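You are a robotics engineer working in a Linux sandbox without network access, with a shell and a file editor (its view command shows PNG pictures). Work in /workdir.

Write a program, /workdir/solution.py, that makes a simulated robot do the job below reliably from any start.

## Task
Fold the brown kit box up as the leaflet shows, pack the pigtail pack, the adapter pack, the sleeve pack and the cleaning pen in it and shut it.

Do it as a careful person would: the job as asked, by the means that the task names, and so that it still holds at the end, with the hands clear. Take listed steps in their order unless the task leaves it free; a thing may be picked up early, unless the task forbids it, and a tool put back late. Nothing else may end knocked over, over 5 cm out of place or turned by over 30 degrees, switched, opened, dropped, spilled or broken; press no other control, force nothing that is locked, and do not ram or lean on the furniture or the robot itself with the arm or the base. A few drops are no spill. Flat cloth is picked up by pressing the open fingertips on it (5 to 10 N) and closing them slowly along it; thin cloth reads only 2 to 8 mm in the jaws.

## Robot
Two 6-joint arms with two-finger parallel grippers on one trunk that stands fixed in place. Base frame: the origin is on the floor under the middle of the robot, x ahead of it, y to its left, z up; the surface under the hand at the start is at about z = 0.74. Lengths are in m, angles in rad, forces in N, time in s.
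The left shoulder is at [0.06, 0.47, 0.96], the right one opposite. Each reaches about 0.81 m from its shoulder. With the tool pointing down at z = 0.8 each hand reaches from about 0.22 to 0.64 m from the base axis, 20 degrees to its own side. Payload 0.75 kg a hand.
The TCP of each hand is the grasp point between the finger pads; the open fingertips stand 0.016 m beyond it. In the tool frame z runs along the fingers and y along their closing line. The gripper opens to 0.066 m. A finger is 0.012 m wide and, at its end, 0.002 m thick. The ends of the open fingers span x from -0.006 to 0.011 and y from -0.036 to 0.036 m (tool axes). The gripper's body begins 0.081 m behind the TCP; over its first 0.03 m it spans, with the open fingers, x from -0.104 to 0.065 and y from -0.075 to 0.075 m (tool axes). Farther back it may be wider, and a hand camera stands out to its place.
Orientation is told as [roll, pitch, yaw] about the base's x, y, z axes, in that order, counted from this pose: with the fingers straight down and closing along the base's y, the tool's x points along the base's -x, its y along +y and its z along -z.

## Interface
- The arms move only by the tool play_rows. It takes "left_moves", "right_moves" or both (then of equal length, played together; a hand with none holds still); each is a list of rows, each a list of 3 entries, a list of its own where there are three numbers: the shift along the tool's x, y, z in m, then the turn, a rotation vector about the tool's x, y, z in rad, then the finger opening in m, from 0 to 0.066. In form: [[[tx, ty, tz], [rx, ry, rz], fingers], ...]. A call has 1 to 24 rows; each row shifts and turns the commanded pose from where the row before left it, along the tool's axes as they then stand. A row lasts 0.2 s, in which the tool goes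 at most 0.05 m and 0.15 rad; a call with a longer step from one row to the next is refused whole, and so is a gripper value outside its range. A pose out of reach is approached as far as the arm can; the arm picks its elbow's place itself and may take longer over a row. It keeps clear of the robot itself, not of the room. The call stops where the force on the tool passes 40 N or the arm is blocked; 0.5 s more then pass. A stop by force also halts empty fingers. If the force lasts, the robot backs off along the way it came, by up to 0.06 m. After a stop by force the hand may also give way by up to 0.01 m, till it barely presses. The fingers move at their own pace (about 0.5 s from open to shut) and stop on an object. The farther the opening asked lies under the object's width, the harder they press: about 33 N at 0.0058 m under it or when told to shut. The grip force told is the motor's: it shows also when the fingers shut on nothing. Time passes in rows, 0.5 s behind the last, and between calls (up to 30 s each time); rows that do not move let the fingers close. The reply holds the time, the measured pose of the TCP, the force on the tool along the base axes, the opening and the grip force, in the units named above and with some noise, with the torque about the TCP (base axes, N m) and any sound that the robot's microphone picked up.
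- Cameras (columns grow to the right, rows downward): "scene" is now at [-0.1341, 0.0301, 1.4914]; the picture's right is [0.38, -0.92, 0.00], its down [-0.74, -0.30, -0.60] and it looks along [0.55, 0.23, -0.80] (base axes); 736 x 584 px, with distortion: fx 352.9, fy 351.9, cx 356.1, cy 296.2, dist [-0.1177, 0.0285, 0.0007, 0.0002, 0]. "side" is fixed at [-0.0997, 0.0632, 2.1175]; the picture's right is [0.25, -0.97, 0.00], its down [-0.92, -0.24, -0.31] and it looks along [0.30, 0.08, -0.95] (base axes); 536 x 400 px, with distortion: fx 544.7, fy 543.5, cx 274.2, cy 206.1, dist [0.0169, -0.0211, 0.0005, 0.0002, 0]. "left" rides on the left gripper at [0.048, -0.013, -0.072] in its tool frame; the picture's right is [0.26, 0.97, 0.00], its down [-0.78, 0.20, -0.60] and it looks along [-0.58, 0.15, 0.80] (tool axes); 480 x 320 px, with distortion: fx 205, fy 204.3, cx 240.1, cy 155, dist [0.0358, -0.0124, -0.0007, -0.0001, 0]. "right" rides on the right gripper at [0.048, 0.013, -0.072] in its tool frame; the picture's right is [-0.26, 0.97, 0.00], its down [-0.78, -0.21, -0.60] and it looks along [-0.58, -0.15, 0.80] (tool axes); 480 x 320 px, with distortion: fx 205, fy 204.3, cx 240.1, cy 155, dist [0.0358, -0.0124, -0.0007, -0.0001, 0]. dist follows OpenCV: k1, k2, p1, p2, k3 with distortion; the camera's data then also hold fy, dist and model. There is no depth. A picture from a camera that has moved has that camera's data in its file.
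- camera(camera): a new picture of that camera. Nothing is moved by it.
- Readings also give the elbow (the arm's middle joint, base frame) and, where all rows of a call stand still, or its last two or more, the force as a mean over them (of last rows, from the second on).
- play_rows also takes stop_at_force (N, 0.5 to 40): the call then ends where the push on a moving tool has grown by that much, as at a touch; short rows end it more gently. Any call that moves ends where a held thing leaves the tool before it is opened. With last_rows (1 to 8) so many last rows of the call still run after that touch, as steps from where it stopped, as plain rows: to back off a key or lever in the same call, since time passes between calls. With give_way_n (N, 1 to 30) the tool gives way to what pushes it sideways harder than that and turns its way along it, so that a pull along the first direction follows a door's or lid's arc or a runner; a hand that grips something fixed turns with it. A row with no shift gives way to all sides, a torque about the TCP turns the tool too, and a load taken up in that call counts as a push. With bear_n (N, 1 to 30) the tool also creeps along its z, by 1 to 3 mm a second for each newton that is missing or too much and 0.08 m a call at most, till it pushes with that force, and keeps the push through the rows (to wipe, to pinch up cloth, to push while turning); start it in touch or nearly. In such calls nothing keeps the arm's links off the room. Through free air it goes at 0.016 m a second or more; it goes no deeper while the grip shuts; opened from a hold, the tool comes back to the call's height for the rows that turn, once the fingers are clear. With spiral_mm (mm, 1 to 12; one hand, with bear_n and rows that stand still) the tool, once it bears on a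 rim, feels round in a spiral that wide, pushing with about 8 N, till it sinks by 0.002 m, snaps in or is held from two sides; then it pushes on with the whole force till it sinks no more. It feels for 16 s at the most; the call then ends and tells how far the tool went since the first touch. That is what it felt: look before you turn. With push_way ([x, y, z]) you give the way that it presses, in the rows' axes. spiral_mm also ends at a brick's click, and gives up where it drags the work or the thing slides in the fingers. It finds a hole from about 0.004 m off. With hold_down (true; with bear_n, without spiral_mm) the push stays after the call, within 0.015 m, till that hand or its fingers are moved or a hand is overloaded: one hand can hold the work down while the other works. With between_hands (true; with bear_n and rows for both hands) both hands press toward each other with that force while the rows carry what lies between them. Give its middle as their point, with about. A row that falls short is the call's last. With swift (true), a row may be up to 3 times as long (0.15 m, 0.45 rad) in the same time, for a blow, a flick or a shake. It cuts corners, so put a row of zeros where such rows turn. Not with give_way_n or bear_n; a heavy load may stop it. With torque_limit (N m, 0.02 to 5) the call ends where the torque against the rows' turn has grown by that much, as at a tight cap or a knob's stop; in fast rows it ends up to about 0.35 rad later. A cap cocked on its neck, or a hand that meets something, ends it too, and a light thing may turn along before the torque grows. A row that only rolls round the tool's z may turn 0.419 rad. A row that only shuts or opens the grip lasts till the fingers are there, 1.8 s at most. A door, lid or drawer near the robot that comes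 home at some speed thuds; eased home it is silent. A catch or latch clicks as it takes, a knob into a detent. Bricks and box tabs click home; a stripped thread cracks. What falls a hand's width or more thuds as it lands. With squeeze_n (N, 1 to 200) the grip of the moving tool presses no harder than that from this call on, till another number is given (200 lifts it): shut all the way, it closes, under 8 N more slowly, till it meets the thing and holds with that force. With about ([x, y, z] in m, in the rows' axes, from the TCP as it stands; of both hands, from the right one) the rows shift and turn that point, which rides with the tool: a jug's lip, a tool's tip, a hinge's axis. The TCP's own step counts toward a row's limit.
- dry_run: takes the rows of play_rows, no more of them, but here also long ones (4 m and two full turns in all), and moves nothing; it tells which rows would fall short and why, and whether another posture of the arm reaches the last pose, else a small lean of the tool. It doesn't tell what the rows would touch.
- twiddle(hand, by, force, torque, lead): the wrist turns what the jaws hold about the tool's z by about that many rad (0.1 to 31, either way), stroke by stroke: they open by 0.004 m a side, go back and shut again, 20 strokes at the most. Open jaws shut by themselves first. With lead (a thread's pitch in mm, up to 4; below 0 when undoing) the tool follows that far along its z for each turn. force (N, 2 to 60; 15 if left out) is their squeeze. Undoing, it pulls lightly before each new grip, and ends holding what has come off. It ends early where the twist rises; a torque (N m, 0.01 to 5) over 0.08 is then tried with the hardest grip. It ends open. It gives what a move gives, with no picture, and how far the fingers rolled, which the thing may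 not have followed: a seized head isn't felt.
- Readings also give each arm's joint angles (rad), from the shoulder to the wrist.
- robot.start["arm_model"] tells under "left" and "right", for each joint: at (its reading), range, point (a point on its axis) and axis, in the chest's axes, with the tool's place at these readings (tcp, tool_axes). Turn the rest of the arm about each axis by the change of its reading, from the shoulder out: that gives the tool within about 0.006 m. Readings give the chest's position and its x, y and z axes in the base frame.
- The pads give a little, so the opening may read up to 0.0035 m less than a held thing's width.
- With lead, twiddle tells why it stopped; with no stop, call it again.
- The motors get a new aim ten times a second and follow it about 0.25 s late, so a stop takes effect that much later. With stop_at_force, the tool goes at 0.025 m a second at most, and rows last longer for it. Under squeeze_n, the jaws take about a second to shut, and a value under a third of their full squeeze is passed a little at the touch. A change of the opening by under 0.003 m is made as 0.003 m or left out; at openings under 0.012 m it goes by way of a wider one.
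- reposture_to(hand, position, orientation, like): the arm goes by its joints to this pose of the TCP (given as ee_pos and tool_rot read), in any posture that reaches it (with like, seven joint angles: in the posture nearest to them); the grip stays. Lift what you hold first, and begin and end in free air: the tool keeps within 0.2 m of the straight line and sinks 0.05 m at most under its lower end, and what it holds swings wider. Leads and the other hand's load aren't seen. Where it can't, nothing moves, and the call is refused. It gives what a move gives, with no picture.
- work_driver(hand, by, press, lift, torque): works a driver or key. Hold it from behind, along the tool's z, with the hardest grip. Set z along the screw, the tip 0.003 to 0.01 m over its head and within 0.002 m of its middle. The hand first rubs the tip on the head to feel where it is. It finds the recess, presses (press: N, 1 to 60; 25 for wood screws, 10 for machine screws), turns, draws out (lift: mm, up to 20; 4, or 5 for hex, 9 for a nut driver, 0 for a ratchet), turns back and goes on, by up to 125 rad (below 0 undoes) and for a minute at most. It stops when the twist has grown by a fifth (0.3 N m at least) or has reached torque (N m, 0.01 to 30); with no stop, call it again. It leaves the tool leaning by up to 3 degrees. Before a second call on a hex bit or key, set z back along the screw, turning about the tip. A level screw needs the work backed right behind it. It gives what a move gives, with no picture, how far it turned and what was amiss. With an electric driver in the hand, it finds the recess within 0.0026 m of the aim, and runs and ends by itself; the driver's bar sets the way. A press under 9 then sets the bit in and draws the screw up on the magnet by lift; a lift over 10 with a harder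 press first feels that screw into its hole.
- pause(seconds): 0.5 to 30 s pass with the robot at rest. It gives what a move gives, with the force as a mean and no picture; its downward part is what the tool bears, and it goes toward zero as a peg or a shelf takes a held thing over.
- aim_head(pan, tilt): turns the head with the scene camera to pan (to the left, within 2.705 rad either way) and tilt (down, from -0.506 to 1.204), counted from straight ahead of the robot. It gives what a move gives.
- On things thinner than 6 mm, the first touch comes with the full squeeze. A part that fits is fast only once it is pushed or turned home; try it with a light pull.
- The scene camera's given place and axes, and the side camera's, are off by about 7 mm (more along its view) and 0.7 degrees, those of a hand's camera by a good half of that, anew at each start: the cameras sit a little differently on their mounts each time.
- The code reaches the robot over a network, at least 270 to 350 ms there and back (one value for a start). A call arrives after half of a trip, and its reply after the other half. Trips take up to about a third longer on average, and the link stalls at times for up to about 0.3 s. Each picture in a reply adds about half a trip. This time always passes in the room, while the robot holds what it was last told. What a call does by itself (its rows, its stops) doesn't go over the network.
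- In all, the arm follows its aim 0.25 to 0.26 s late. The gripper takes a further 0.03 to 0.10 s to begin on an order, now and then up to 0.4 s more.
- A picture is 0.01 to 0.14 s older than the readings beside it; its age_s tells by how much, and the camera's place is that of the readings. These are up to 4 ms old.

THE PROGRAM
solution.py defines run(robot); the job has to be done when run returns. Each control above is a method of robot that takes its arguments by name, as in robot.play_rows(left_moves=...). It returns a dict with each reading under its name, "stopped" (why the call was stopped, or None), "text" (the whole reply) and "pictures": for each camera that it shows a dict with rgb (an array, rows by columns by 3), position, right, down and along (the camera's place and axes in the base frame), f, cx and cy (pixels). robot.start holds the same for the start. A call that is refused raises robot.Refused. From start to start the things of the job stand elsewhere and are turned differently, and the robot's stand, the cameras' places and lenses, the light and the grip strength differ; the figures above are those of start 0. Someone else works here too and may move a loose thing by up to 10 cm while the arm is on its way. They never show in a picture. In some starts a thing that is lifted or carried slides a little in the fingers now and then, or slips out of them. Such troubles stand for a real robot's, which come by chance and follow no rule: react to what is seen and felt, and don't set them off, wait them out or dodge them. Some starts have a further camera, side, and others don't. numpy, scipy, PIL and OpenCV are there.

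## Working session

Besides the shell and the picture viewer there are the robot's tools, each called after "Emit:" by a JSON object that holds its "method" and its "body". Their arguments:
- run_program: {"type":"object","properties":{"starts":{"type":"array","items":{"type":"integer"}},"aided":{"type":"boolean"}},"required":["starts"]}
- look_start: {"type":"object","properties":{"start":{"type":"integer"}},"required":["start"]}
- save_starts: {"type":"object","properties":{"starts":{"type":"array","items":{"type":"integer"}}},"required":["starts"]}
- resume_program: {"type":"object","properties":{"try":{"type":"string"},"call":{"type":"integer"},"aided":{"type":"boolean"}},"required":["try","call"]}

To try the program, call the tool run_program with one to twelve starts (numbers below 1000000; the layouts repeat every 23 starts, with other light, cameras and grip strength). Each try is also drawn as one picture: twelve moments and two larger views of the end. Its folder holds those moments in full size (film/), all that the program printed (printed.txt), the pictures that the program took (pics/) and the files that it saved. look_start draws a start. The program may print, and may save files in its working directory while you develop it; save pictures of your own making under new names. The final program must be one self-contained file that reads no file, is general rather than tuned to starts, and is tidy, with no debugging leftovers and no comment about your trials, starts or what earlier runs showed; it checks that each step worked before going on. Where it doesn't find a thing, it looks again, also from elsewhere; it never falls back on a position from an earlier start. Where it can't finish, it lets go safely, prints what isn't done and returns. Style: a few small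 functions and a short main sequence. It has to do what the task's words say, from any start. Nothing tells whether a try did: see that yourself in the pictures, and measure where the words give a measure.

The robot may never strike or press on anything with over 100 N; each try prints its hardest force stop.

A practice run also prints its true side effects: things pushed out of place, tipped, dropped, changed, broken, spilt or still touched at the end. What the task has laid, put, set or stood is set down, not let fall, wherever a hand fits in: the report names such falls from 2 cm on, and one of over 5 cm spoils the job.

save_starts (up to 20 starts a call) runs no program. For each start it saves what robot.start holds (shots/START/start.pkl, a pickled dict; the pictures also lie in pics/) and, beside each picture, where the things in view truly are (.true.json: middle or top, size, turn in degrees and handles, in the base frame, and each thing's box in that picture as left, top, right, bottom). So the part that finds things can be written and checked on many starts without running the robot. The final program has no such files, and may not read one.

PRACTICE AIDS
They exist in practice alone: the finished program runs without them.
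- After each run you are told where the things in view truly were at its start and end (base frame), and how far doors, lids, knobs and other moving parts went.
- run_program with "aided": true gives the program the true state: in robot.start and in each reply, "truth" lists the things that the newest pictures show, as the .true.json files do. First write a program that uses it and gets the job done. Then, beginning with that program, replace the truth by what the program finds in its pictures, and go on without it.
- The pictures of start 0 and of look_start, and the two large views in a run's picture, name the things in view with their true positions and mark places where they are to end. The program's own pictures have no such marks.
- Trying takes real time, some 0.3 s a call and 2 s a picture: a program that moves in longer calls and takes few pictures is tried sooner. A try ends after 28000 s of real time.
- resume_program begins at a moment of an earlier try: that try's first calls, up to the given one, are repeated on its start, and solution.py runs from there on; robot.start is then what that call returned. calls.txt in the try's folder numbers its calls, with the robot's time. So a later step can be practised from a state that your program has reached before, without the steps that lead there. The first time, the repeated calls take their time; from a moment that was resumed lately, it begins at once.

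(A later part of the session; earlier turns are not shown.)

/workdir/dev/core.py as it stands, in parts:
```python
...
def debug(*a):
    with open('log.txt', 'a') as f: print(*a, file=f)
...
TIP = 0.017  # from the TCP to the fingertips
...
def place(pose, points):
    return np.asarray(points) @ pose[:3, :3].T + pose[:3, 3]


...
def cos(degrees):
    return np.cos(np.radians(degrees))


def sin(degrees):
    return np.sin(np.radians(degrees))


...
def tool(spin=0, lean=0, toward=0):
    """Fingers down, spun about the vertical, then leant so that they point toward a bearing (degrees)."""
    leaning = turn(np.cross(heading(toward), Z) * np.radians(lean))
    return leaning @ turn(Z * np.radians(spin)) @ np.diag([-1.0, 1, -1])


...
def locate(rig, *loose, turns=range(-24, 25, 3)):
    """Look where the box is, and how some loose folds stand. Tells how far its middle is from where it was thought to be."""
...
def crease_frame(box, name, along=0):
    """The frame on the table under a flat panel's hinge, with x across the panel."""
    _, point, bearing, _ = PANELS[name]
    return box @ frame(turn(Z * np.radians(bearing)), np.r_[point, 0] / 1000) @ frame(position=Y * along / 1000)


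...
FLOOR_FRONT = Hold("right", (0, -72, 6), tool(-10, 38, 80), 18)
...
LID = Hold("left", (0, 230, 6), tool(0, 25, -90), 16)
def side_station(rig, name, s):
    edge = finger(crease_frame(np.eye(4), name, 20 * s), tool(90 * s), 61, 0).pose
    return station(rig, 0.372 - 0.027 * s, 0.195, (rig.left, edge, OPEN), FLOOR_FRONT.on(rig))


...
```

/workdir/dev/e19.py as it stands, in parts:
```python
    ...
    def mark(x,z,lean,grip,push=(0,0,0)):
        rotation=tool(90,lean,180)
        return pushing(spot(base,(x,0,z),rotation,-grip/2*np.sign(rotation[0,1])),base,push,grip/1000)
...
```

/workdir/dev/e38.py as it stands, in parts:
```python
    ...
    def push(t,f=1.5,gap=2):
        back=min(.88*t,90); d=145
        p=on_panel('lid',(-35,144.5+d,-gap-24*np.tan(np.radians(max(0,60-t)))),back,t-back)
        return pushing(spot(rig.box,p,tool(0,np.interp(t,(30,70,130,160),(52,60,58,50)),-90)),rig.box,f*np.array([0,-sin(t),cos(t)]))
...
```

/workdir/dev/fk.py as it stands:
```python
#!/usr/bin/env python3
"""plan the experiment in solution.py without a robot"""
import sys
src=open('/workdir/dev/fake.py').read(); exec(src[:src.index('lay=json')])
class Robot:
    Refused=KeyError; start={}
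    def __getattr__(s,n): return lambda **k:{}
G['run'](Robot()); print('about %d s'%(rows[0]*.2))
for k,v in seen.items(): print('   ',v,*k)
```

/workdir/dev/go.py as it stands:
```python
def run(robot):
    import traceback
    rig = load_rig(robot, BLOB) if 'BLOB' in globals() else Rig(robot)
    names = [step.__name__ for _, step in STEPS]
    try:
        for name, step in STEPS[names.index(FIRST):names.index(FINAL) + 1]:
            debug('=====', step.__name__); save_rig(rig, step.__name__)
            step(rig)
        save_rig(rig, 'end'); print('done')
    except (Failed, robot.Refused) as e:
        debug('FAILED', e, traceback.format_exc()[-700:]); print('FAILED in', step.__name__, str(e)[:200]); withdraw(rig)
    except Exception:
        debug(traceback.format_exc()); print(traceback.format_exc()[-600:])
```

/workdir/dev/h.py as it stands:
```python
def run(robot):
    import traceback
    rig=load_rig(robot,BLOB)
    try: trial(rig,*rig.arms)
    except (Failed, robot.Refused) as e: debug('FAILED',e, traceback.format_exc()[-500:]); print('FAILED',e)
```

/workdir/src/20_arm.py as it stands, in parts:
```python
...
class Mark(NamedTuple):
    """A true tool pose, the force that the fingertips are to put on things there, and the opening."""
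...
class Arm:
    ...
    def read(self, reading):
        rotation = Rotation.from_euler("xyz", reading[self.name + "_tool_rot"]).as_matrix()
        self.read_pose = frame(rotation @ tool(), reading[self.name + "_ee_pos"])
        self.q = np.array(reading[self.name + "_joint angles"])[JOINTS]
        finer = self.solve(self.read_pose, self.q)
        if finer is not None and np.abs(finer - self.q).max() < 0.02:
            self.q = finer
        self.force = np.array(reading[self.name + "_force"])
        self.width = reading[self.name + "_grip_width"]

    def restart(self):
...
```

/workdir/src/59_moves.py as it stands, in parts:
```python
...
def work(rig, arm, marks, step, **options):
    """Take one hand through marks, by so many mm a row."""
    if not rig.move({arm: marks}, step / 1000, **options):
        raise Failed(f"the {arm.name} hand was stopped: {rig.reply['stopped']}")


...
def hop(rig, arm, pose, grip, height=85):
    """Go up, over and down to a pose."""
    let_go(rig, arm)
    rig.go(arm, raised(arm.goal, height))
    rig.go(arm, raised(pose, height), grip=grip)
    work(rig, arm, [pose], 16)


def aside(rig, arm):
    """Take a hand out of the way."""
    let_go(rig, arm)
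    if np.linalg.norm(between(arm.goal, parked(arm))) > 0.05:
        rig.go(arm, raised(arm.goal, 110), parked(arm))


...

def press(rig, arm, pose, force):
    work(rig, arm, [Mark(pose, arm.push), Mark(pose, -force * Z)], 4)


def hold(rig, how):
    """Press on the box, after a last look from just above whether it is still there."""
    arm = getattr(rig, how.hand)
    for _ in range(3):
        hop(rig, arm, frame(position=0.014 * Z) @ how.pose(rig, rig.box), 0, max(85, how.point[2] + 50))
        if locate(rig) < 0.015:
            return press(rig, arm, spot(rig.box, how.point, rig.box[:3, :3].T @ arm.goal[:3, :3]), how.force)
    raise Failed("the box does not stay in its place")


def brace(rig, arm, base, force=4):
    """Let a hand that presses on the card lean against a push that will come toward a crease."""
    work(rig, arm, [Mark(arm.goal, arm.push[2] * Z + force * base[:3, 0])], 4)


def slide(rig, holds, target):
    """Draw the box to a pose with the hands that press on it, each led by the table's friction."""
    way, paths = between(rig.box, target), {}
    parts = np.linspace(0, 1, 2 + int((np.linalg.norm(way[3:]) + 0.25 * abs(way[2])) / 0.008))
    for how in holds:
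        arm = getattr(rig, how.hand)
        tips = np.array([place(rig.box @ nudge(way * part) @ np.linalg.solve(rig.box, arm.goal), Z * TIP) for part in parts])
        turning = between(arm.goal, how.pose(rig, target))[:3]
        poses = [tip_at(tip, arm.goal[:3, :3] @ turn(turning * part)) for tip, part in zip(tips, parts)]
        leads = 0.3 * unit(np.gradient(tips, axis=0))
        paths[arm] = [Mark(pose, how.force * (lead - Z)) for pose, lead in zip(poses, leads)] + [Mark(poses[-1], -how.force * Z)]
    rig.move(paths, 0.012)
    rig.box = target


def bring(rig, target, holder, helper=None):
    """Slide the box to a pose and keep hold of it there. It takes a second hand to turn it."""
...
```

Emit:
{"method": "resume_program", "body": {"try": "081_start7", "call": 74, "aided": true}}

```text
start 7: the program ran to its end; ended at 240 s after 89 calls; force stops 0; side effects: kit box is still touched; picture: runs/082_start7/film.png
truly, at the start (base frame, m): brown kit box middle [0.398, 0.134, 0.741], turned 4.0 degrees; pigtail pack middle [0.546, -0.128, 0.75], turned 83.0 degrees; brown kit box inside top [0.398, 0.136, 0.743], turned 4.0 degrees; adapter pack middle [0.391, -0.226, 0.751], turned 18.0 degrees; sleeve pack middle [0.463, -0.126, 0.749], turned 102.0 degrees; cleaning pen middle [0.318, -0.105, 0.749], turned -67.0 degrees; brown kit box left side middle [0.28, 0.125, 0.741], turned to 0.0 degrees (shut 90.0, open 0.0); brown kit box inner wall middle [0.411, -0.043, 0.741], turned to -0.0 degrees (shut 90.0, open 0.0); brown kit box left back ear middle [0.271, 0.242, 0.741], turned to 0.0 degrees (shut 90.0, open 0.0); brown kit box back wall middle [0.389, 0.252, 0.741], turned to -0.0 degrees (shut 90.0, open 0.0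); brown kit box left front ear middle [0.289, 0.008, 0.741], turned to -0.0 degrees (shut 90.0, open 0.0); brown kit box wall top middle [0.409, -0.013, 0.741], turned to -0.0 degrees (shut 90.0, open 0.0); brown kit box front wall middle [0.407, 0.016, 0.741], turned to -0.0 degrees (shut 90.0, open 0.0); brown kit box right side middle [0.515, 0.143, 0.741], turned to 0.0 degrees (shut 90.0, open 0.0); brown kit box right back ear middle [0.506, 0.261, 0.741], turned to 0.0 degrees (shut 90.0, open 0.0); brown kit box left lid wing middle [0.272, 0.36, 0.741], turned to 0.0 degrees (shut 90.0, open 0.0)
truly, at the end (base frame, m): brown kit box middle [0.305, 0.192, 0.741], turned 11.0 degrees; pigtail pack middle [0.546, -0.128, 0.75], turned 83.0 degrees; brown kit box inside top [0.305, 0.194, 0.743], turned 11.0 degrees; adapter pack middle [0.391, -0.226, 0.751], turned 18.0 degrees; sleeve pack middle [0.463, -0.126, 0.749], turned 102.0 degrees; cleaning pen middle [0.365, -0.135, 0.749], turned 2.0 degrees; brown kit box front wall middle [0.328, 0.076, 0.742], turned to 0.0 degrees (shut 90.0, open 0.0); brown kit box right side middle [0.421, 0.215, 0.741], turned to -0.0 degrees (shut 90.0, open 0.0); brown kit box wall top middle [0.334, 0.047, 0.742], turned to -0.0 degrees (shut 90.0, open 0.0); brown kit box inner wall middle [0.34, 0.018, 0.742], turned to 0.0 degrees (shut 90.0, open 0.0); brown kit box right back ear middle [0.398, 0.33, 0.742], turned to 0.0 degrees (shut 90.0, open 0.0); brown kit box right front ear middle [0.444, 0.099, 0.742], turned to 0.0 degrees (shut 90.0, open 0.0); brown kit box left front ear middle [0.212, 0.054, 0.742], turned to 0.0 degrees (shut 90.0, open 0.0); brown kit box left side middle [0.189, 0.169, 0.742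], turned to 0.0 degrees (shut 90.0, open 0.0); brown kit box back wall middle [0.282, 0.308, 0.741], turned to -0.0 degrees (shut 90.0, open 0.0); brown kit box right lid wing middle [0.365, 0.443, 0.742], turned to 0.0 degrees (shut 90.0, open 0.0)
truly, parts that move: brown kit box left side turns from 90 (shut) to 0 (open) degrees: 0 at the start, 0 to 0 on the way, 0 at the end; brown kit box inner wall turns from 90 (shut) to 0 (open) degrees: -0 at the start, -0 to 0.1 on the way, 0 at the end; brown kit box left back ear turns from 90 (shut) to 0 (open) degrees: 0 at the start, 0 to 0 on the way, 0 at the end; brown kit box back wall turns from 90 (shut) to 0 (open) degrees: -0 at the start, -0 to -0 on the way, -0 at the end; brown kit box left front ear turns from 90 (shut) to 0 (open) degrees: -0 at the start, -0 to -0 on the way, 0 at the end; brown kit box wall top turns from 90 (shut) to 0 (open) degrees: -0 at the start, -0 to -0 on the way, -0 at the end; brown kit box front wall turns from 90 (shut) to 0 (open) degrees: -0 at the start, -0 to -0 on the way, 0 at the end; brown kit box right side turns from 90 (shut) to 0 (open) degrees: 0 at the start, 0 to 10.2 on the way, -0 at the end
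```

```bash
cd /workdir; cut -c1-150 runs/082_start7/log.txt | grep -v "^   [cpas]\|located"
```

```text
-- 6 6 0
 150 seat   tip [51.1  0.1  1.5] edge -0.0 w 56.7 gf 3.8 F [12 -1  4] [0.338, 0.19] -1.0
 152 1      tip [49.   1.2  1.5] edge 0.4 w 56.7 gf 4.3 F [ 9  0 -5] [0.336, 0.19] 0.0
 154 3      tip [48.6  1.4  2.7] edge 1.4 w 56.7 gf 4.3 F [10  0 -5] [0.336, 0.19] 0.0
 155 6      tip [48.6  1.5  5.7] edge 4.4 w 56.7 gf 4.0 F [15 -2 -6] [0.336, 0.19] 0.0
 157 9      tip [46.7  2.7  8.1] edge 6.7 w 56.9 gf 3.9 F [18 -3 -6] [0.334, 0.19] 1.0
 159 11     tip [45.9  3.2  9.4] edge 8.0 w 56.9 gf 4.5 F [16 -3 -7] [0.334, 0.19] 1.0
-- 6 12 0
 169 seat   tip [49.   4.   1.5] edge 0.1 w 58.2 gf 7.4 F [18  2  7] [0.33, 0.19] 2.0
 170 1      tip [45.1  6.2  1.5] edge 0.2 w 57.7 gf 6.7 F [20 -1 -4] [0.327, 0.191] 3.0
 172 3      tip [44.4  7.1  1.8] edge 0.6 w 58.0 gf 7.1 F [17  3 -6] [0.326, 0.191] 3.0
 174 6      tip [43.3  7.6  4.5] edge 3.4 w 57.7 gf 6.1 F [19  1 -6] [0.326, 0.191] 3.0
 176 9      tip [41.9  8.5  6.8] edge 5.6 w 58.0 gf 7.0 F [18  3 -5] [0.324, 0.191] 4.0
 177 11     tip [41.5  8.5  8.5] edge 7.3 w 58.0 gf 6.2 F [19  2 -5] [0.324, 0.191] 4.0
-- 25 8 0
 187 seat   tip [51.3  2.5  2.6] edge 0.0 w 57.5 gf 4.8 F [11  1  5] [0.323, 0.191] 4.0
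 189 1      tip [50.   3.4  2.8] edge 0.6 w 57.5 gf 5.3 F [13  1 -4] [0.322, 0.191] 5.0
 190 3      tip [49.8  3.8  4.7] edge 2.4 w 57.5 gf 4.6 F [14  0 -5] [0.322, 0.191] 5.0
 192 6      tip [49.2  4.2  7.4] edge 4.9 w 57.5 gf 5.3 F [19 -3 -6] [0.321, 0.191] 5.0
 194 9      tip [48.3  4.7  9.7] edge 6.9 w 57.5 gf 4.7 F [16 -1 -5] [0.321, 0.191] 5.0
 195 11     tip [ 23.4 -18.3  10.4] edge 0.1 w 55.9 gf 0.0 F [ 6 -4 -5] [0.321, 0.191] 5.0
-- 6 14 7
 206 seat   tip [46.7  6.7  1.5] edge 0.1 w 58.5 gf 9.0 F [17  4  8] [0.315, 0.192] 7.0
 208 squeez tip [46.5  6.9  1.5] edge 0.1 w 58.5 gf 8.4 F [20  3  7] [0.315, 0.192] 7.0
 209 1      tip [44.7  8.3  1.4] edge 0.3 w 58.5 gf 7.9 F [19  3 -5] [0.313, 0.192] 8.0
 211 3      tip [43.8  8.8  2.1] edge 0.9 w 58.5 gf 7.7 F [20  3 -6] [0.313, 0.192] 8.0
 213 6      tip [43.8  8.9  5. ] edge 3.6 w 58.5 gf 8.0 F [21  1 -6] [0.313, 0.192] 8.0
 214 9      tip [42.6  9.5  7.8] edge 6.7 w 58.5 gf 8.0 F [22  2 -6] [0.312, 0.192] 8.0
 216 11     tip [41.7 10.   9.9] edge 8.9 w 58.2 gf 8.1 F [21  1 -6] [0.312, 0.192] 9.0
-- 6 9 4.5
 226 seat   tip [50.   4.4  1.4] edge 0.1 w 58.2 gf 7.4 F [14  2  4] [0.309, 0.192] 10.0
 229 squeez tip [48.1  6.1  1.5] edge 0.0 w 53.0 gf 6.6 F [18 -2  6] [0.308, 0.192] 10.0
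 230 1      tip [47.6  6.6  3.3] edge 2.2 w 52.8 gf 6.5 F [17  0 -6] [0.307, 0.192] 10.0
 232 3      tip [47.6  6.6  5. ] edge 3.8 w 52.8 gf 5.6 F [17 -1 -7] [0.307, 0.192] 10.0
 233 6      tip [47.2  6.7  7.5] edge 6.3 w 52.8 gf 6.3 F [17 -1 -6] [0.307, 0.192] 10.0
 236 9      tip [44.7  8.7  9.6] edge 8.6 w 51.2 gf 6.3 F [18 -1 -6] [0.305, 0.192] 11.0
 237 11     tip [44.5  8.9 10.7] edge 9.4 w 51.2 gf 6.8 F [17 -1 -7] [0.305, 0.192] 11.0
```

```bash
cd /workdir; python3 - <<'E'
import re
p='/workdir/src/59_moves.py'; s=open(p).read()
old=s[s.index('def press('):s.index('def hold(')]
new='''def press(rig, arm, pose, force):
    """Press down at a pose; the second half of the force is set by what the first half reads."""
    work(rig, arm, [Mark(pose, arm.push), Mark(pose, -force / 2 * Z)], 4, wait=1)
    more = np.clip(force + 4 - arm.force[2], -4, force / 2 + 2)
    work(rig, arm, [Mark(pose, arm.push - more * Z)], 4)
    debug('   pressed', arm.name, force, round(more, 1), arm.force)


'''
s=s.replace(old,new)
s=s.replace('''[Mark(pose, how.force * (lead - Z)) for pose, lead in zip(poses, leads)] + [Mark(poses[-1], -how.force * Z)]''','''[Mark(pose, how.force * lead + arm.push[2] * Z) for pose, lead in zip(poses, leads)] + [Mark(poses[-1], arm.push[2] * Z)]''')
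open(p,'w').write(s)
p='/workdir/src/20_arm.py'; s=open(p).read()
s=s.replace('''        self.width = reading[self.name + "_grip_width"]
''','''        self.width, self.grip_force = reading[self.name + "_grip_width"], reading[self.name + "_grip_force"]
''')
open(p,'w').write(s)
E
cat > dev/e42.py <<'E'
def peek(rig,arm,base,tag,name='right side',width=53.2):
    T=[t for t in rig.robot.camera(camera='scene').get('truth',[]) if 'box' in t['name']]
    if not T: return
    a=[t['now'] for t in T if t['name'].endswith(name)]; b=[t for t in T if t['name']=='brown kit box'][0]
    tip=max((1000*place(np.linalg.inv(base)@arm.pose,(0,s*arm.width/2,TIP)) for s in (-1,1)),key=lambda p:p[0])
    debug('%4.0f %-6s'%(rig.reply['time_s'],tag),'tip',tip.round(1),'%.0f deg edge %.1f'%(a[0],width*sin(a[0])) if a else '-','w %.1f gf %.1f'%(1000*arm.width,arm.grip_force),'F',(base[:3,:3].T@arm.force).round().astype(int),b['centre'][:2],b['yaw'])
def trial(rig,L,R):
    width,P=53.2,6
    for name,s,tn,stages in (('far side',1,'right side',((6,),(10,),(14,),(18,),(22,),(26,),(30,))),('near side',-1,'left side',(range(2,31,2),))):
        how=FLOOR_FRONT._replace(force=24)
        if s>0: press(rig,R,R.goal,24)
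        else: bring(rig, side_station(rig, name, s), how, LID._replace(force=12))
        brace(rig,R,crease_frame(rig.box,name)); locate(rig)
        base=crease_frame(rig.box,name,20*s); mark=partial(finger,base,tool(90*s),grip=56)
        hop(rig,L,mark(width+8,12,6).pose,0.056)
        work(rig,L,[mark(width+8,9,6),mark(width+8,0,6,(0,0,-3)),mark(width,0,6,(0,0,-3)),mark(width,0,6,(-P,0,-3))],4,wait=1)
        peek(rig,L,base,'seat',tn)
        for angles in stages:
            work(rig,L,[mark(width*cos(a),width*sin(a),6-0.6*a,(-P,0,0)) for a in angles],3); peek(rig,L,base,str(angles[-1]),tn)
        work(rig,L,[mark(width*cos(30),width*sin(30),-12),mark(width+10,width*sin(30)-3,-6),mark(width+10,5,8)],8)
        peek(rig,L,base,'off',tn)
        def under(a, force=3):
            radius = width - min(0.3 * a, 11)
            x, z = radius * cos(a) + 1.5 * sin(a), 1.5 + radius * sin(a) - 1.5 * cos(a)
            return mark(x, max(z, 2), 8, (-force * sin(a) - np.interp(a,(30,60),(5,0)), 0, force * cos(a)*(a>10)))
        for part in ((0,0,9,18,27),(36,45,54,63),range(72,133,10)):
            work(rig,L,[under(a) for a in part],8); peek(rig,L,base,'over',tn)
        work(rig, L, [under(a, 0) for a in np.linspace(132, 66, 6)] + [mark(width * cos(66) + 22, width - 8, 8)], 12)
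        aside(rig,L); peek(rig,L,base,'set',tn); rig.folds[name]=68
E
./mk.py dev/e42.py 081_start7 held; python3 dev/fk.py
```

```text
081_start7 ['74 139.8 s play_rows']
about 70 s
```

Emit:
{"method": "resume_program", "body": {"try": "081_start7", "call": 74, "aided": true}}

```text
start 7: the program ran to its end; ended at 242 s after 66 calls; force stops 0; side effects: kit box is still touched; picture: runs/083_start7/film.png
truly, at the start (base frame, m): brown kit box middle [0.398, 0.134, 0.741], turned 4.0 degrees; pigtail pack middle [0.546, -0.128, 0.75], turned 83.0 degrees; brown kit box inside top [0.398, 0.136, 0.743], turned 4.0 degrees; adapter pack middle [0.391, -0.226, 0.751], turned 18.0 degrees; sleeve pack middle [0.463, -0.126, 0.749], turned 102.0 degrees; cleaning pen middle [0.318, -0.105, 0.749], turned -67.0 degrees; brown kit box left side middle [0.28, 0.125, 0.741], turned to 0.0 degrees (shut 90.0, open 0.0); brown kit box inner wall middle [0.411, -0.043, 0.741], turned to -0.0 degrees (shut 90.0, open 0.0); brown kit box left back ear middle [0.271, 0.242, 0.741], turned to 0.0 degrees (shut 90.0, open 0.0); brown kit box back wall middle [0.389, 0.252, 0.741], turned to -0.0 degrees (shut 90.0, open 0.0); brown kit box left front ear middle [0.289, 0.008, 0.741], turned to -0.0 degrees (shut 90.0, open 0.0); brown kit box wall top middle [0.409, -0.013, 0.741], turned to -0.0 degrees (shut 90.0, open 0.0); brown kit box front wall middle [0.407, 0.016, 0.741], turned to -0.0 degrees (shut 90.0, open 0.0); brown kit box right side middle [0.515, 0.143, 0.741], turned to 0.0 degrees (shut 90.0, open 0.0); brown kit box right back ear middle [0.506, 0.261, 0.741], turned to 0.0 degrees (shut 90.0, open 0.0); brown kit box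 left lid wing middle [0.272, 0.36, 0.741], turned to 0.0 degrees (shut 90.0, open 0.0)
truly, at the end (base frame, m): brown kit box middle [0.393, 0.193, 0.741], turned 2.0 degrees; pigtail pack middle [0.546, -0.128, 0.75], turned 83.0 degrees; brown kit box inside top [0.393, 0.194, 0.743], turned 2.0 degrees; adapter pack middle [0.391, -0.226, 0.751], turned 18.0 degrees; sleeve pack middle [0.463, -0.126, 0.749], turned 102.0 degrees; cleaning pen middle [0.365, -0.135, 0.749], turned 2.0 degrees; brown kit box front wall middle [0.396, 0.075, 0.742], turned to 0.0 degrees (shut 90.0, open 0.0); brown kit box wall top middle [0.397, 0.045, 0.742], turned to -0.0 degrees (shut 90.0, open 0.0); brown kit box inner wall middle [0.398, 0.015, 0.742], turned to 0.0 degrees (shut 90.0, open 0.0); brown kit box left front ear middle [0.279, 0.072, 0.742], turned to 0.0 degrees (shut 90.0, open 0.0); brown kit box right front ear middle [0.514, 0.078, 0.742], turned to 0.0 degrees (shut 90.0, open 0.0); brown kit box left side middle [0.275, 0.19, 0.741], turned to 0.0 degrees (shut 90.0, open 0.0); brown kit box right side middle [0.511, 0.196, 0.742], turned to 0.9 degrees (shut 90.0, open 0.0); brown kit box back wall middle [0.39, 0.311, 0.741], turned to -0.0 degrees (shut 90.0, open 0.0); brown kit box left back ear middle [0.272, 0.307, 0.742], turned to 0.0 degrees (shut 90.0, open 0.0); brown kit box right back ear middle [0.508, 0.313, 0.742], turned to -0.0 degrees (shut 90.0, open 0.0)
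truly, parts that move: brown kit box left side turns from 90 (shut) to 0 (open) degrees: 0 at the start, 0 to 0.1 on the way, 0 at the end; brown kit box inner wall turns from 90 (shut) to 0 (open) degrees: -0 at the start, -0 to -0 on the way, 0 at the end; brown kit box left back ear turns from 90 (shut) to 0 (open) degrees: 0 at the start, 0 to 0 on the way, 0 at the end; brown kit box back wall turns from 90 (shut) to 0 (open) degrees: -0 at the start, -0 to -0 on the way, -0 at the end; brown kit box left front ear turns from 90 (shut) to 0 (open) degrees: -0 at the start, -0 to -0 on the way, 0 at the end; brown kit box wall top turns from 90 (shut) to 0 (open) degrees: -0 at the start, -0 to -0 on the way, -0 at the end; brown kit box front wall turns from 90 (shut) to 0 (open) degrees: -0 at the start, -0 to -0 on the way, 0 at the end; brown kit box right side turns from 90 (shut) to 0 (open) degrees: 0 at the start, 0 to 15.2 on the way, 0.9 at the end
```

```bash
cd /workdir; cut -c1-150 runs/083_start7/log.txt | grep -v "^   [cas]"
```

```text
   pressed right 24 14.0 [ 4.6  8.8 27.8]
located [0.345 0.189] -0.7 {} [246, 245] [0.339 0.190 -1]
 155 seat   tip [52.   0.9  1.4] 0 deg edge 0.0 w 57.5 gf 6.3 F [16 -3  1] [0.339, 0.19] -1.0
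 157 6      tip [50.7  2.1  6.4] 6 deg edge 5.2 w 56.9 gf 4.0 F [18 -3 -5] [0.338, 0.19] 0.0
 158 10     tip [50.4  2.4  9.3] 9 deg edge 8.3 w 56.9 gf 4.5 F [17 -5 -6] [0.338, 0.19] 0.0
 160 14     tip [49.5  2.7 11.9] 12 deg edge 11.1 w 56.9 gf 5.0 F [17 -4 -6] [0.337, 0.19] 0.0
 161 18     tip [48.5  3.5 15.2] 15 deg edge 13.9 w 56.9 gf 4.0 F [18 -5 -7] [0.337, 0.19] 0.0
 163 22     tip [ 28.1 -14.6  15.2] 0 deg edge 0.0 w 55.4 gf 0.1 F [ 6 -6 -4] [0.337, 0.19] 0.0
 164 26     tip [ 28.7 -11.5  19. ] 0 deg edge 0.0 w 55.4 gf 0.1 F [ 6 -5 -4] [0.337, 0.19] 0.0
 166 30     tip [ 28.  -10.9  21.7] 0 deg edge 0.0 w 55.4 gf 0.1 F [ 7 -5 -4] [0.337, 0.19] 0.0
 169 off    tip [62.9 -1.1  6.9] 0 deg edge 0.0 w 55.4 gf 0.1 F [-8  4  2] [0.337, 0.19] 0.0
 172 over   tip [ 19.6 -16.4  19.8] 0 deg edge 0.5 w 55.4 gf 0.0 F [ 8 -6 -4] [0.334, 0.19] 2.0
 174 over   tip [11.6 -7.5 38.8] 0 deg edge 0.5 w 55.4 gf 0.1 F [ 8 -6 -4] [0.334, 0.19] 2.0
 176 over   tip [-36.   -3.2  31.5] 0 deg edge 0.5 w 55.4 gf 0.0 F [ 7 -5 -4] [0.335, 0.19] 2.0
 184 set    tip [-165.5  174.7  320. ] 1 deg edge 0.6 w 55.4 gf 0.0 F [ 4 -2  2] [0.335, 0.19] 2.0
station 0.399 0.195 [0.399 0.195] 0.0 0.018
located [0.389 0.195] 4.7 {} [266, 266] [0.382 0.195 4]
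located [0.389 0.195] 4.7 {} [222, 222] [0.382 0.195 4]
   pressed left 12 3.2 [-2.  -0.2 15. ]
located [0.403 0.193] 2.3 {} [291, 291] [0.395 0.193 2]
located [0.402 0.192] 2.3 {} [296, 296] [0.394 0.193 2]
 219 seat   tip [53.9  0.6  0.6] -0 deg edge -0.0 w 57.2 gf 5.2 F [12 -4  4] [0.394, 0.193] 2.0
 223 30     tip [27.8 -0.5 28.4] -0 deg edge -0.0 w 55.6 gf 0.1 F [ 4 -3  1] [0.394, 0.193] 2.0
 226 off    tip [62.8  0.5  6.5] -0 deg edge -0.0 w 55.6 gf 0.1 F [-3  5 -5] [0.394, 0.193] 2.0
 229 over   tip [23.7 -1.3 26.1] 0 deg edge 0.0 w 55.6 gf 0.0 F [ 0  0 -6] [0.394, 0.193] 2.0
 231 over   tip [13.  -0.6 42. ] 0 deg edge 0.0 w 55.6 gf 0.1 F [ 0  0 -6] [0.393, 0.193] 2.0
 234 over   tip [-31.2  -2.2  35.3] 0 deg edge 0.0 w 55.6 gf 0.1 F [ 4 -4  3] [0.393, 0.193] 2.0
 242 set    tip [  58.8 -130.9  323.6] 0 deg edge 0.0 w 55.6 gf 0.1 F [ 0  1 -3] [0.393, 0.193] 2.0
```

```bash
cd /workdir; python3 - <<'E'
s=open('/workdir/dev/e42.py').read()
head=s[:s.index('def trial')]
open('/workdir/dev/peek.py','w').write(head)
open('/workdir/dev/e43.py','w').write(head+'''
def trial(rig,L,R):
    width=53.2
    for name,s,tn in (('far side',1,'right side'),('near side',-1,'left side')):
        how=FLOOR_FRONT._replace(force=24)
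        if s>0: press(rig,R,R.goal,24)
        else: bring(rig, side_station(rig, name, s), how, LID._replace(force=12))
        brace(rig,R,crease_frame(rig.box,name))
        for k,(P,step,top) in enumerate([(6,1.5,12),(6,3,12),(6,6,12),(9,1.5,12),(9,3,12),(9,6,12),(4,1.5,12),(6,1.5,12),(8,1.5,29)]):
            locate(rig)
            base=crease_frame(rig.box,name,20*s); mark=partial(finger,base,tool(90*s),lean=5,grip=56)
            if k==0: hop(rig,L,mark(width+8,12).pose,0.056)
            work(rig,L,[mark(width+8,9),mark(width+8,0,push=(0,0,-3)),mark(width,0,push=(0,0,-3)),mark(width,0,push=(-P,0,-3))],4,wait=1)
            g0=L.grip_force; out=[]
            for lo,hi in ((0,12),(12,18),(18,24),(24,29))[:1 if top<20 else 4]:
                work(rig,L,[mark(width*cos(a),width*sin(a),push=(-P,0,0)) for a in np.linspace(lo,hi,1+round((hi-lo)*.93/step))[1:]],8); out.append(L.grip_force)
                if top>20: peek(rig,L,base,str(hi),tn)
            debug(name,P,step,'gf',g0,out)
            work(rig,L,[mark(width*cos(top),width*sin(top)),mark(width+10,width*sin(top)),mark(width+10,9)],8)
        peek(rig,L,base,'off',tn)
        def under(a, force=3):
            radius = width - min(0.3 * a, 11)
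            x, z = radius * cos(a) + 1.5 * sin(a), 1.5 + radius * sin(a) - 1.5 * cos(a)
            return mark(x, max(z, 2), lean=8, push=(-force * sin(a) - np.interp(a,(30,60),(6,0)), 0, force * cos(a)*(a>10)))
        work(rig,L,[mark(width+6,2,lean=8),mark(width,2,lean=8)],8)
        for part in ((0,0,9,18,27),(36,45,54,63),range(72,133,10)):
            work(rig,L,[under(a) for a in part],5); peek(rig,L,base,'over',tn)
        work(rig, L, [under(a, 0) for a in np.linspace(132, 66, 6)] + [mark(width * cos(66) + 22, width - 8, lean=8)], 12)
        aside(rig,L); peek(rig,L,base,'set',tn); rig.folds[name]=68
''')
E
./mk.py dev/e43.py 081_start7 held; python3 dev/fk.py | tail -3
```

```text
081_start7 ['74 139.8 s play_rows']Traceback (most recent call last):
  File "/workdir/dev/fk.py", line 8, in <module>
    G['run'](Robot()); print('about %d s'%(rows[0]*.2))
    ~~~~~~~~^^^^^^^^^
  File "solution.py", line 1587, in run
    try: trial(rig,*rig.arms)
         ~~~~~^^^^^^^^^^^^^^^
  File "solution.py", line 1608, in trial
    g0=L.grip_force; out=[]
       ^^^^^^^^^^^^
AttributeError: 'Arm' object has no attribute 'grip_force'
```

```bash
cd /workdir; cat dev/fake.py
```

```text
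#!/usr/bin/env python3
"""fake.py layouts...: plan the whole job without a robot; tells the closest approach to joint limits, the other hand, the platform and the leaflet"""
import sys,os,json,time,numpy as np
sys.path.insert(0,'/workdir/dev'); import u
os.makedirs('/tmp/fake',exist_ok=True); os.chdir('/tmp/fake')
G={'__name__':'s'}; exec(compile(open('/workdir/solution.py').read(),'solution.py','exec'),G)
V='-v' in sys.argv; rows=[0]; seen={}
def balls(arm,q,g):
    pose,axes,pts=arm.chain(q+arm.offset); h=g*500; s=1 if arm.name=='right' else -1
    B=[(0,k*(h+y),z,r) for k in(-1,1) for y,z,r in((2,14,3),(6,-2,7),(10,-18,11),(15,-36,16),(18,-58,20))]
    B+=[(x,y,-97,17) for y in(-60,-30,0,30,60) for x in(-12,12)]+[(-83,y,z,20) for y in(-5,5) for z in(-98,-108)]+[(-50,0,-110,15),(53,13*s,-78,14),(35,13*s,-95,10)]+[(0,0,z,34) for z in(-130,-165,-200)]
    B=np.array(B)/1000; P=G['place'](pose,B[:,:3]); w=G['place'](pose,(0,0,-.2))
    F=np.array([w+(pts[2]-w)*t for t in np.linspace(0,1,8)])
    return np.vstack([P,F]),np.r_[B[:,3],[.035]*8]
def where():
    f=sys._getframe(2); o=[]
    while f.f_code.co_name not in('run','<module>'): o.append(f.f_code.co_name+(':%d'%f.f_lineno if V else '')); f=f.f_back
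    return '<'.join(n for n in o if n.split(':')[0] not in('go','work'))
def move(self,paths,step=0.035,wait=0,**o):
    plans={a:a.plan(m,step) for a,m in paths.items()}; n=max(map(len,plans.values())); worst=gap=plat=leaf=9
    for k in range(n):
        for arm,plan in plans.items():
            arm.sq=o.get("squeeze_n",getattr(arm,"sq",200)); q,p,g=plan[min(k,len(plan)-1)]
            arm.row(q,p,g); c=arm.solve(arm.command,q)
            worst=min(worst,-1 if c is None else (np.ptp(arm.limits,axis=1)/2-np.abs(c-arm.limits.mean(1))).min())
            arm.q=arm.aim; arm.width=.056 if arm.grip==0 and getattr(arm,"sq",200)<10 else arm.grip
        if k%2 and k<n-1: continue
        (A,ra),(B,rb)=S=[balls(a,a.aim,a.width) for a in self.arms]
        gap=min(gap,(np.linalg.norm(A[:,None]-B,axis=2)-ra[:,None]-rb).min())
        for P,r in S:
            plat=min(plat,(np.hypot(np.maximum(P[:,0]-.16,0),np.maximum(P[:,2]-.83,0))-r).min())
            if self.leaflet is not None: leaf=min(leaf,(np.maximum(G['off_leaflet'](self,P)*.866,P[:,2]-1.0)-r).min())
    for tag,v,lim in(('LIMIT',worst,.005),('GAP',gap,.008),('PLATFORM',plat,.003),('LEAFLET',leaf,.003)):
        if v<lim: k=(tag,'+'.join(a.name[0] for a in plans),where()); seen[k]=min(seen.get(k,9),round(v,3))
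    rows[0]+=n+wait+4; self.reply=dict(stopped=None,time_s=0,text=''); self.heard='click'
    return True
G['Rig'].move=move
for n in ('save_rig','snap','things','check'): G[n]=lambda *a,**k:None
G['locate']=lambda *a,**k:0
G['holds']=lambda *a:True
G['debug']=lambda *a:print(*a) if a[0] in('FAILED',) or V or a[0]=='station' and a[-1]<-.001 else None
lay=json.load(open('/workdir/dev/lay.json')); leaf=json.load(open('/workdir/dev/leaf.json'))
def look_for(rig,arm=None,only=None):
    f={n:p.copy() for n,p in world.items() if n not in rig.packed and only in(None,n)}; rig.items.update(f); return f
G['look_for']=look_for
carry,press=G['carry'],G['press']
def carry2(rig,name,targets):
    way=G['plan_carry'](rig,name,targets); ok=carry(rig,name,targets); p=way[3]@np.linalg.inv(way[2]); world[name]=np.r_[p[:2,3],G['yaw_of'](p)]; told.append(name[:3]+way[0].name[0].upper()); return ok
G['carry']=carry2
draw=G['draw_nearer']
def draw2(rig,name):
    G['snap']=lambda rig,tag,arm:world[name].__setitem__(slice(0,2),G['place'](arm.goal,(0,0,.017))[:2]); draw(rig,name); G['snap']=lambda *a:None; told.append('draw-'+name[:3])
G['draw_nearer']=draw2
for s in [a for a in sys.argv[1:] if a.isdigit()]:
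    class Robot:
        start=u.start(int(s)); Refused=KeyError
        def __getattr__(s,n): return lambda **k:{}
    rig=G['Rig'](Robot()); L=lay[s]; b=L['brown kit box']; rig.box=G['on_table'](b[0],b[1],np.radians(b[2])); rig.leaflet=G['on_table'](*leaf[s])
    world={n:np.array([p[0],p[1],np.radians(p[2])]) for n,p in L.items() if 'box' not in n}; rows[0]=0; seen={}; told=[]; t=time.time()
    G['park'](rig); seen={}
    try:
        for name,step in G['STEPS'][1:]: step(rig)
    except G['Failed'] as e: print('FAILED',name,e)
    print('layout',s,'about %d s'%(rows[0]*.2),*told,'(%.0f s)'%(time.time()-t))
    for k,v in seen.items(): print('   ',v,*k)
```

```bash
cd /workdir; sed -i "s/^G\['Rig'\].move=move/G['Rig'].move=move; G['Arm'].grip_force=5/" dev/fake.py; python3 dev/fk.py | tail -3
```

```text
about 186 s
```

Emit:
{"method": "resume_program", "body": {"try": "081_start7", "call": 74, "aided": true}}

```text
start 7: the program ran to its end; ended at 392 s after 138 calls; force stops 0; side effects: kit box is still touched; picture: runs/084_start7/film.png
truly, at the start (base frame, m): brown kit box middle [0.398, 0.134, 0.741], turned 4.0 degrees; pigtail pack middle [0.546, -0.128, 0.75], turned 83.0 degrees; brown kit box inside top [0.398, 0.136, 0.743], turned 4.0 degrees; adapter pack middle [0.391, -0.226, 0.751], turned 18.0 degrees; sleeve pack middle [0.463, -0.126, 0.749], turned 102.0 degrees; cleaning pen middle [0.318, -0.105, 0.749], turned -67.0 degrees; brown kit box left side middle [0.28, 0.125, 0.741], turned to 0.0 degrees (shut 90.0, open 0.0); brown kit box inner wall middle [0.411, -0.043, 0.741], turned to -0.0 degrees (shut 90.0, open 0.0); brown kit box left back ear middle [0.271, 0.242, 0.741], turned to 0.0 degrees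 (shut 90.0, open 0.0); brown kit box back wall middle [0.389, 0.252, 0.741], turned to -0.0 degrees (shut 90.0, open 0.0); brown kit box left front ear middle [0.289, 0.008, 0.741], turned to -0.0 degrees (shut 90.0, open 0.0); brown kit box wall top middle [0.409, -0.013, 0.741], turned to -0.0 degrees (shut 90.0, open 0.0); brown kit box front wall middle [0.407, 0.016, 0.741], turned to -0.0 degrees (shut 90.0, open 0.0); brown kit box right side middle [0.515, 0.143, 0.741], turned to 0.0 degrees (shut 90.0, open 0.0); brown kit box right back ear middle [0.506, 0.261, 0.741], turned to 0.0 degrees (shut 90.0, open 0.0); brown kit box left lid wing middle [0.272, 0.36, 0.741], turned to 0.0 degrees (shut 90.0, open 0.0)
truly, at the end (base frame, m): brown kit box middle [0.408, 0.192, 0.741], turned -10.0 degrees; pigtail pack middle [0.546, -0.128, 0.75], turned 83.0 degrees; brown kit box inside top [0.409, 0.194, 0.743], turned -10.0 degrees; adapter pack middle [0.391, -0.226, 0.751], turned 18.0 degrees; sleeve pack middle [0.463, -0.126, 0.749], turned 102.0 degrees; cleaning pen middle [0.365, -0.135, 0.749], turned 2.0 degrees; brown kit box front wall middle [0.389, 0.076, 0.742], turned to 0.1 degrees (shut 90.0, open 0.0); brown kit box wall top middle [0.384, 0.046, 0.742], turned to -0.0 degrees (shut 90.0, open 0.0); brown kit box inner wall middle [0.379, 0.017, 0.742], turned to 0.0 degrees (shut 90.0, open 0.0); brown kit box right front ear middle [0.49, 0.059, 0.766], turned to 0.0 degrees (shut 90.0, open 0.0); brown kit box left front ear middle [0.273, 0.096, 0.742], turned to 0.0 degrees (shut 90.0, open 0.0); brown kit box right side middle [0.51, 0.175, 0.766], turned to 65.1 degrees (shut 90.0, open 0.0); brown kit box left side middle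 [0.292, 0.212, 0.742], turned to 0.1 degrees (shut 90.0, open 0.0); brown kit box back wall middle [0.428, 0.309, 0.741], turned to -0.0 degrees (shut 90.0, open 0.0); brown kit box right back ear middle [0.529, 0.291, 0.766], turned to 0.0 degrees (shut 90.0, open 0.0); brown kit box left back ear middle [0.311, 0.328, 0.742], turned to 0.0 degrees (shut 90.0, open 0.0)
truly, parts that move: brown kit box left side turns from 90 (shut) to 0 (open) degrees: 0 at the start, 0 to 10.7 on the way, 0.1 at the end; brown kit box inner wall turns from 90 (shut) to 0 (open) degrees: -0 at the start, -0 to -0 on the way, 0 at the end; brown kit box left back ear turns from 90 (shut) to 0 (open) degrees: 0 at the start, 0 to 0 on the way, 0 at the end; brown kit box back wall turns from 90 (shut) to 0 (open) degrees: -0 at the start, -0 to -0 on the way, -0 at the end; brown kit box left front ear turns from 90 (shut) to 0 (open) degrees: -0 at the start, -0 to -0 on the way, 0 at the end; brown kit box wall top turns from 90 (shut) to 0 (open) degrees: -0 at the start, -0 to -0 on the way, -0 at the end; brown kit box front wall turns from 90 (shut) to 0 (open) degrees: -0 at the start, -0 to 0.1 on the way, 0.1 at the end; brown kit box right side turns from 90 (shut) to 0 (open) degrees: 0 at the start, 0 to 126.8 on the way, 65.1 at the end
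```

```bash
cd /workdir; cut -c1-150 runs/084_start7/log.txt | grep -v "^   [cas]" | sed 's/^located.*\] \[/                                  [/'
```

```text
   pressed right 24 14.0 [ 4.5  8.9 27.8]
                                  [0.339 0.190 -1]
far side 6 1.5 gf 6.1 [5.4]
                                  [0.338 0.190 0]
far side 6 3 gf 6.5 [5.4]
                                  [0.336 0.190 1]
far side 6 6 gf 4.9 [5.1]
                                  [0.335 0.190 2]
far side 9 1.5 gf 7.5 [7.3]
                                  [0.331 0.190 3]
far side 9 3 gf 7.1 [6.9]
                                  [0.328 0.190 5]
far side 9 6 gf 8.5 [6.3]
                                  [0.326 0.190 6]
far side 4 1.5 gf 4.0 [4.0]
                                  [0.325 0.190 7]
far side 6 1.5 gf 5.4 [4.9]
                                  [0.323 0.190 8]
 219 12     tip [48.8  5.  11.7] 11 deg edge 10.5 w 57.7 gf 6.8 F [17 -2 -6] [0.32, 0.19] 9.0
 221 18     tip [47.   5.5 16.3] 17 deg edge 15.2 w 57.2 gf 5.0 F [18 -3 -7] [0.32, 0.19] 10.0
 223 24     tip [44.9  5.4 22.3] 24 deg edge 21.5 w 57.2 gf 4.7 F [16 -4 -6] [0.32, 0.19] 10.0
 225 29     tip [ 14.7 -16.9  23.8] 7 deg edge 6.1 w 55.4 gf 0.1 F [ 5 -6 -4] [0.32, 0.19] 10.0
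far side 8 1.5 gf 6.8 [6.8, 5.0, 4.7, 0.1]
 228 off    tip [63.5 -1.4 12.1] 7 deg edge 6.1 w 55.4 gf 0.0 F [0 0 3] [0.32, 0.19] 10.0
 232 over   tip [38.4 -0.2 28.4] 36 deg edge 31.3 w 56.9 gf 5.1 F [16 -5 -3] [0.319, 0.19] 10.0
 235 over   tip [21.4 -1.2 43.4] 61 deg edge 46.6 w 56.4 gf 2.7 F [11 -7 -3] [0.319, 0.19] 10.0
 239 over   tip [-29.4  -1.9  37. ] 127 deg edge 42.6 w 55.6 gf 0.9 F [ 7 -4  0] [0.319, 0.19] 10.0
 247 set    tip [-118.8  183.3  322.6] 66 deg edge 48.6 w 55.4 gf 0.1 F [ 4 -3  2] [0.319, 0.19] 10.0
station 0.399 0.195 [0.399 0.195] 0.0 0.018
                                  [0.319 0.190 10]
   pressed left 12 8.0 [ 0.7 -2.6 16.3]
                                  [0.396 0.193 5] Rs=65
                                  [0.396 0.193 5]
   pressed left 12 2.5 [-2.6  0.4 19. ]
                                  [0.390 0.196 0]
                                  [0.390 0.196 0]
near side 6 1.5 gf 6.0 [4.4]
                                  [0.391 0.196 -1]
near side 6 3 gf 5.0 [4.6]
                                  [0.392 0.196 -1]
near side 6 6 gf 5.6 [4.6]
                                  [0.392 0.195 -2]
near side 9 1.5 gf 7.3 [5.0]
                                  [0.396 0.195 -3]
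near side 9 3 gf 5.9 [5.2]
                                  [0.400 0.194 -5]
near side 9 6 gf 6.3 [5.8]
                                  [0.405 0.193 -7]
near side 4 1.5 gf 3.6 [3.1]
                                  [0.405 0.193 -7]
near side 6 1.5 gf 5.6 [4.4]
                                  [0.405 0.193 -8]
 363 12     tip [49.3 -4.   9.7] 11 deg edge 9.9 w 57.2 gf 5.1 F [ 11  -2 -10] [0.408, 0.192] -9.0
 365 18     tip [32.8 -2.9 22.2] 0 deg edge 0.1 w 55.6 gf 0.1 F [-1  0 -4] [0.409, 0.192] -9.0
 367 24     tip [29.8 -2.1 26.3] 0 deg edge 0.1 w 55.6 gf 0.1 F [ 0  0 -6] [0.409, 0.192] -9.0
 369 29     tip [27.1 -3.1 31.3] 0 deg edge 0.1 w 55.6 gf 0.0 F [ 0  0 -5] [0.409, 0.192] -9.0
near side 8 1.5 gf 5.7 [5.1, 0.1, 0.1, 0.0]
 372 off    tip [63.3 -1.  10.1] 0 deg edge 0.1 w 55.6 gf 0.0 F [-1  0  2] [0.409, 0.192] -9.0
 376 over   tip [22.5 -0.8 27.2] 0 deg edge 0.1 w 55.6 gf 0.0 F [ 0  0 -6] [0.409, 0.192] -9.0
 379 over   tip [12.2 -0.4 42.7] 0 deg edge 0.1 w 55.6 gf 0.2 F [ 1 -2 -4] [0.409, 0.192] -9.0
 383 over   tip [-31.4  -3.   37.1] 0 deg edge 0.1 w 55.6 gf 0.0 F [ 5 -3  2] [0.409, 0.192] -9.0
 391 set    tip [  91.5 -102.6  323.3] 0 deg edge 0.1 w 55.6 gf 0.2 F [-1  1 -4] [0.408, 0.192] -10.0
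```

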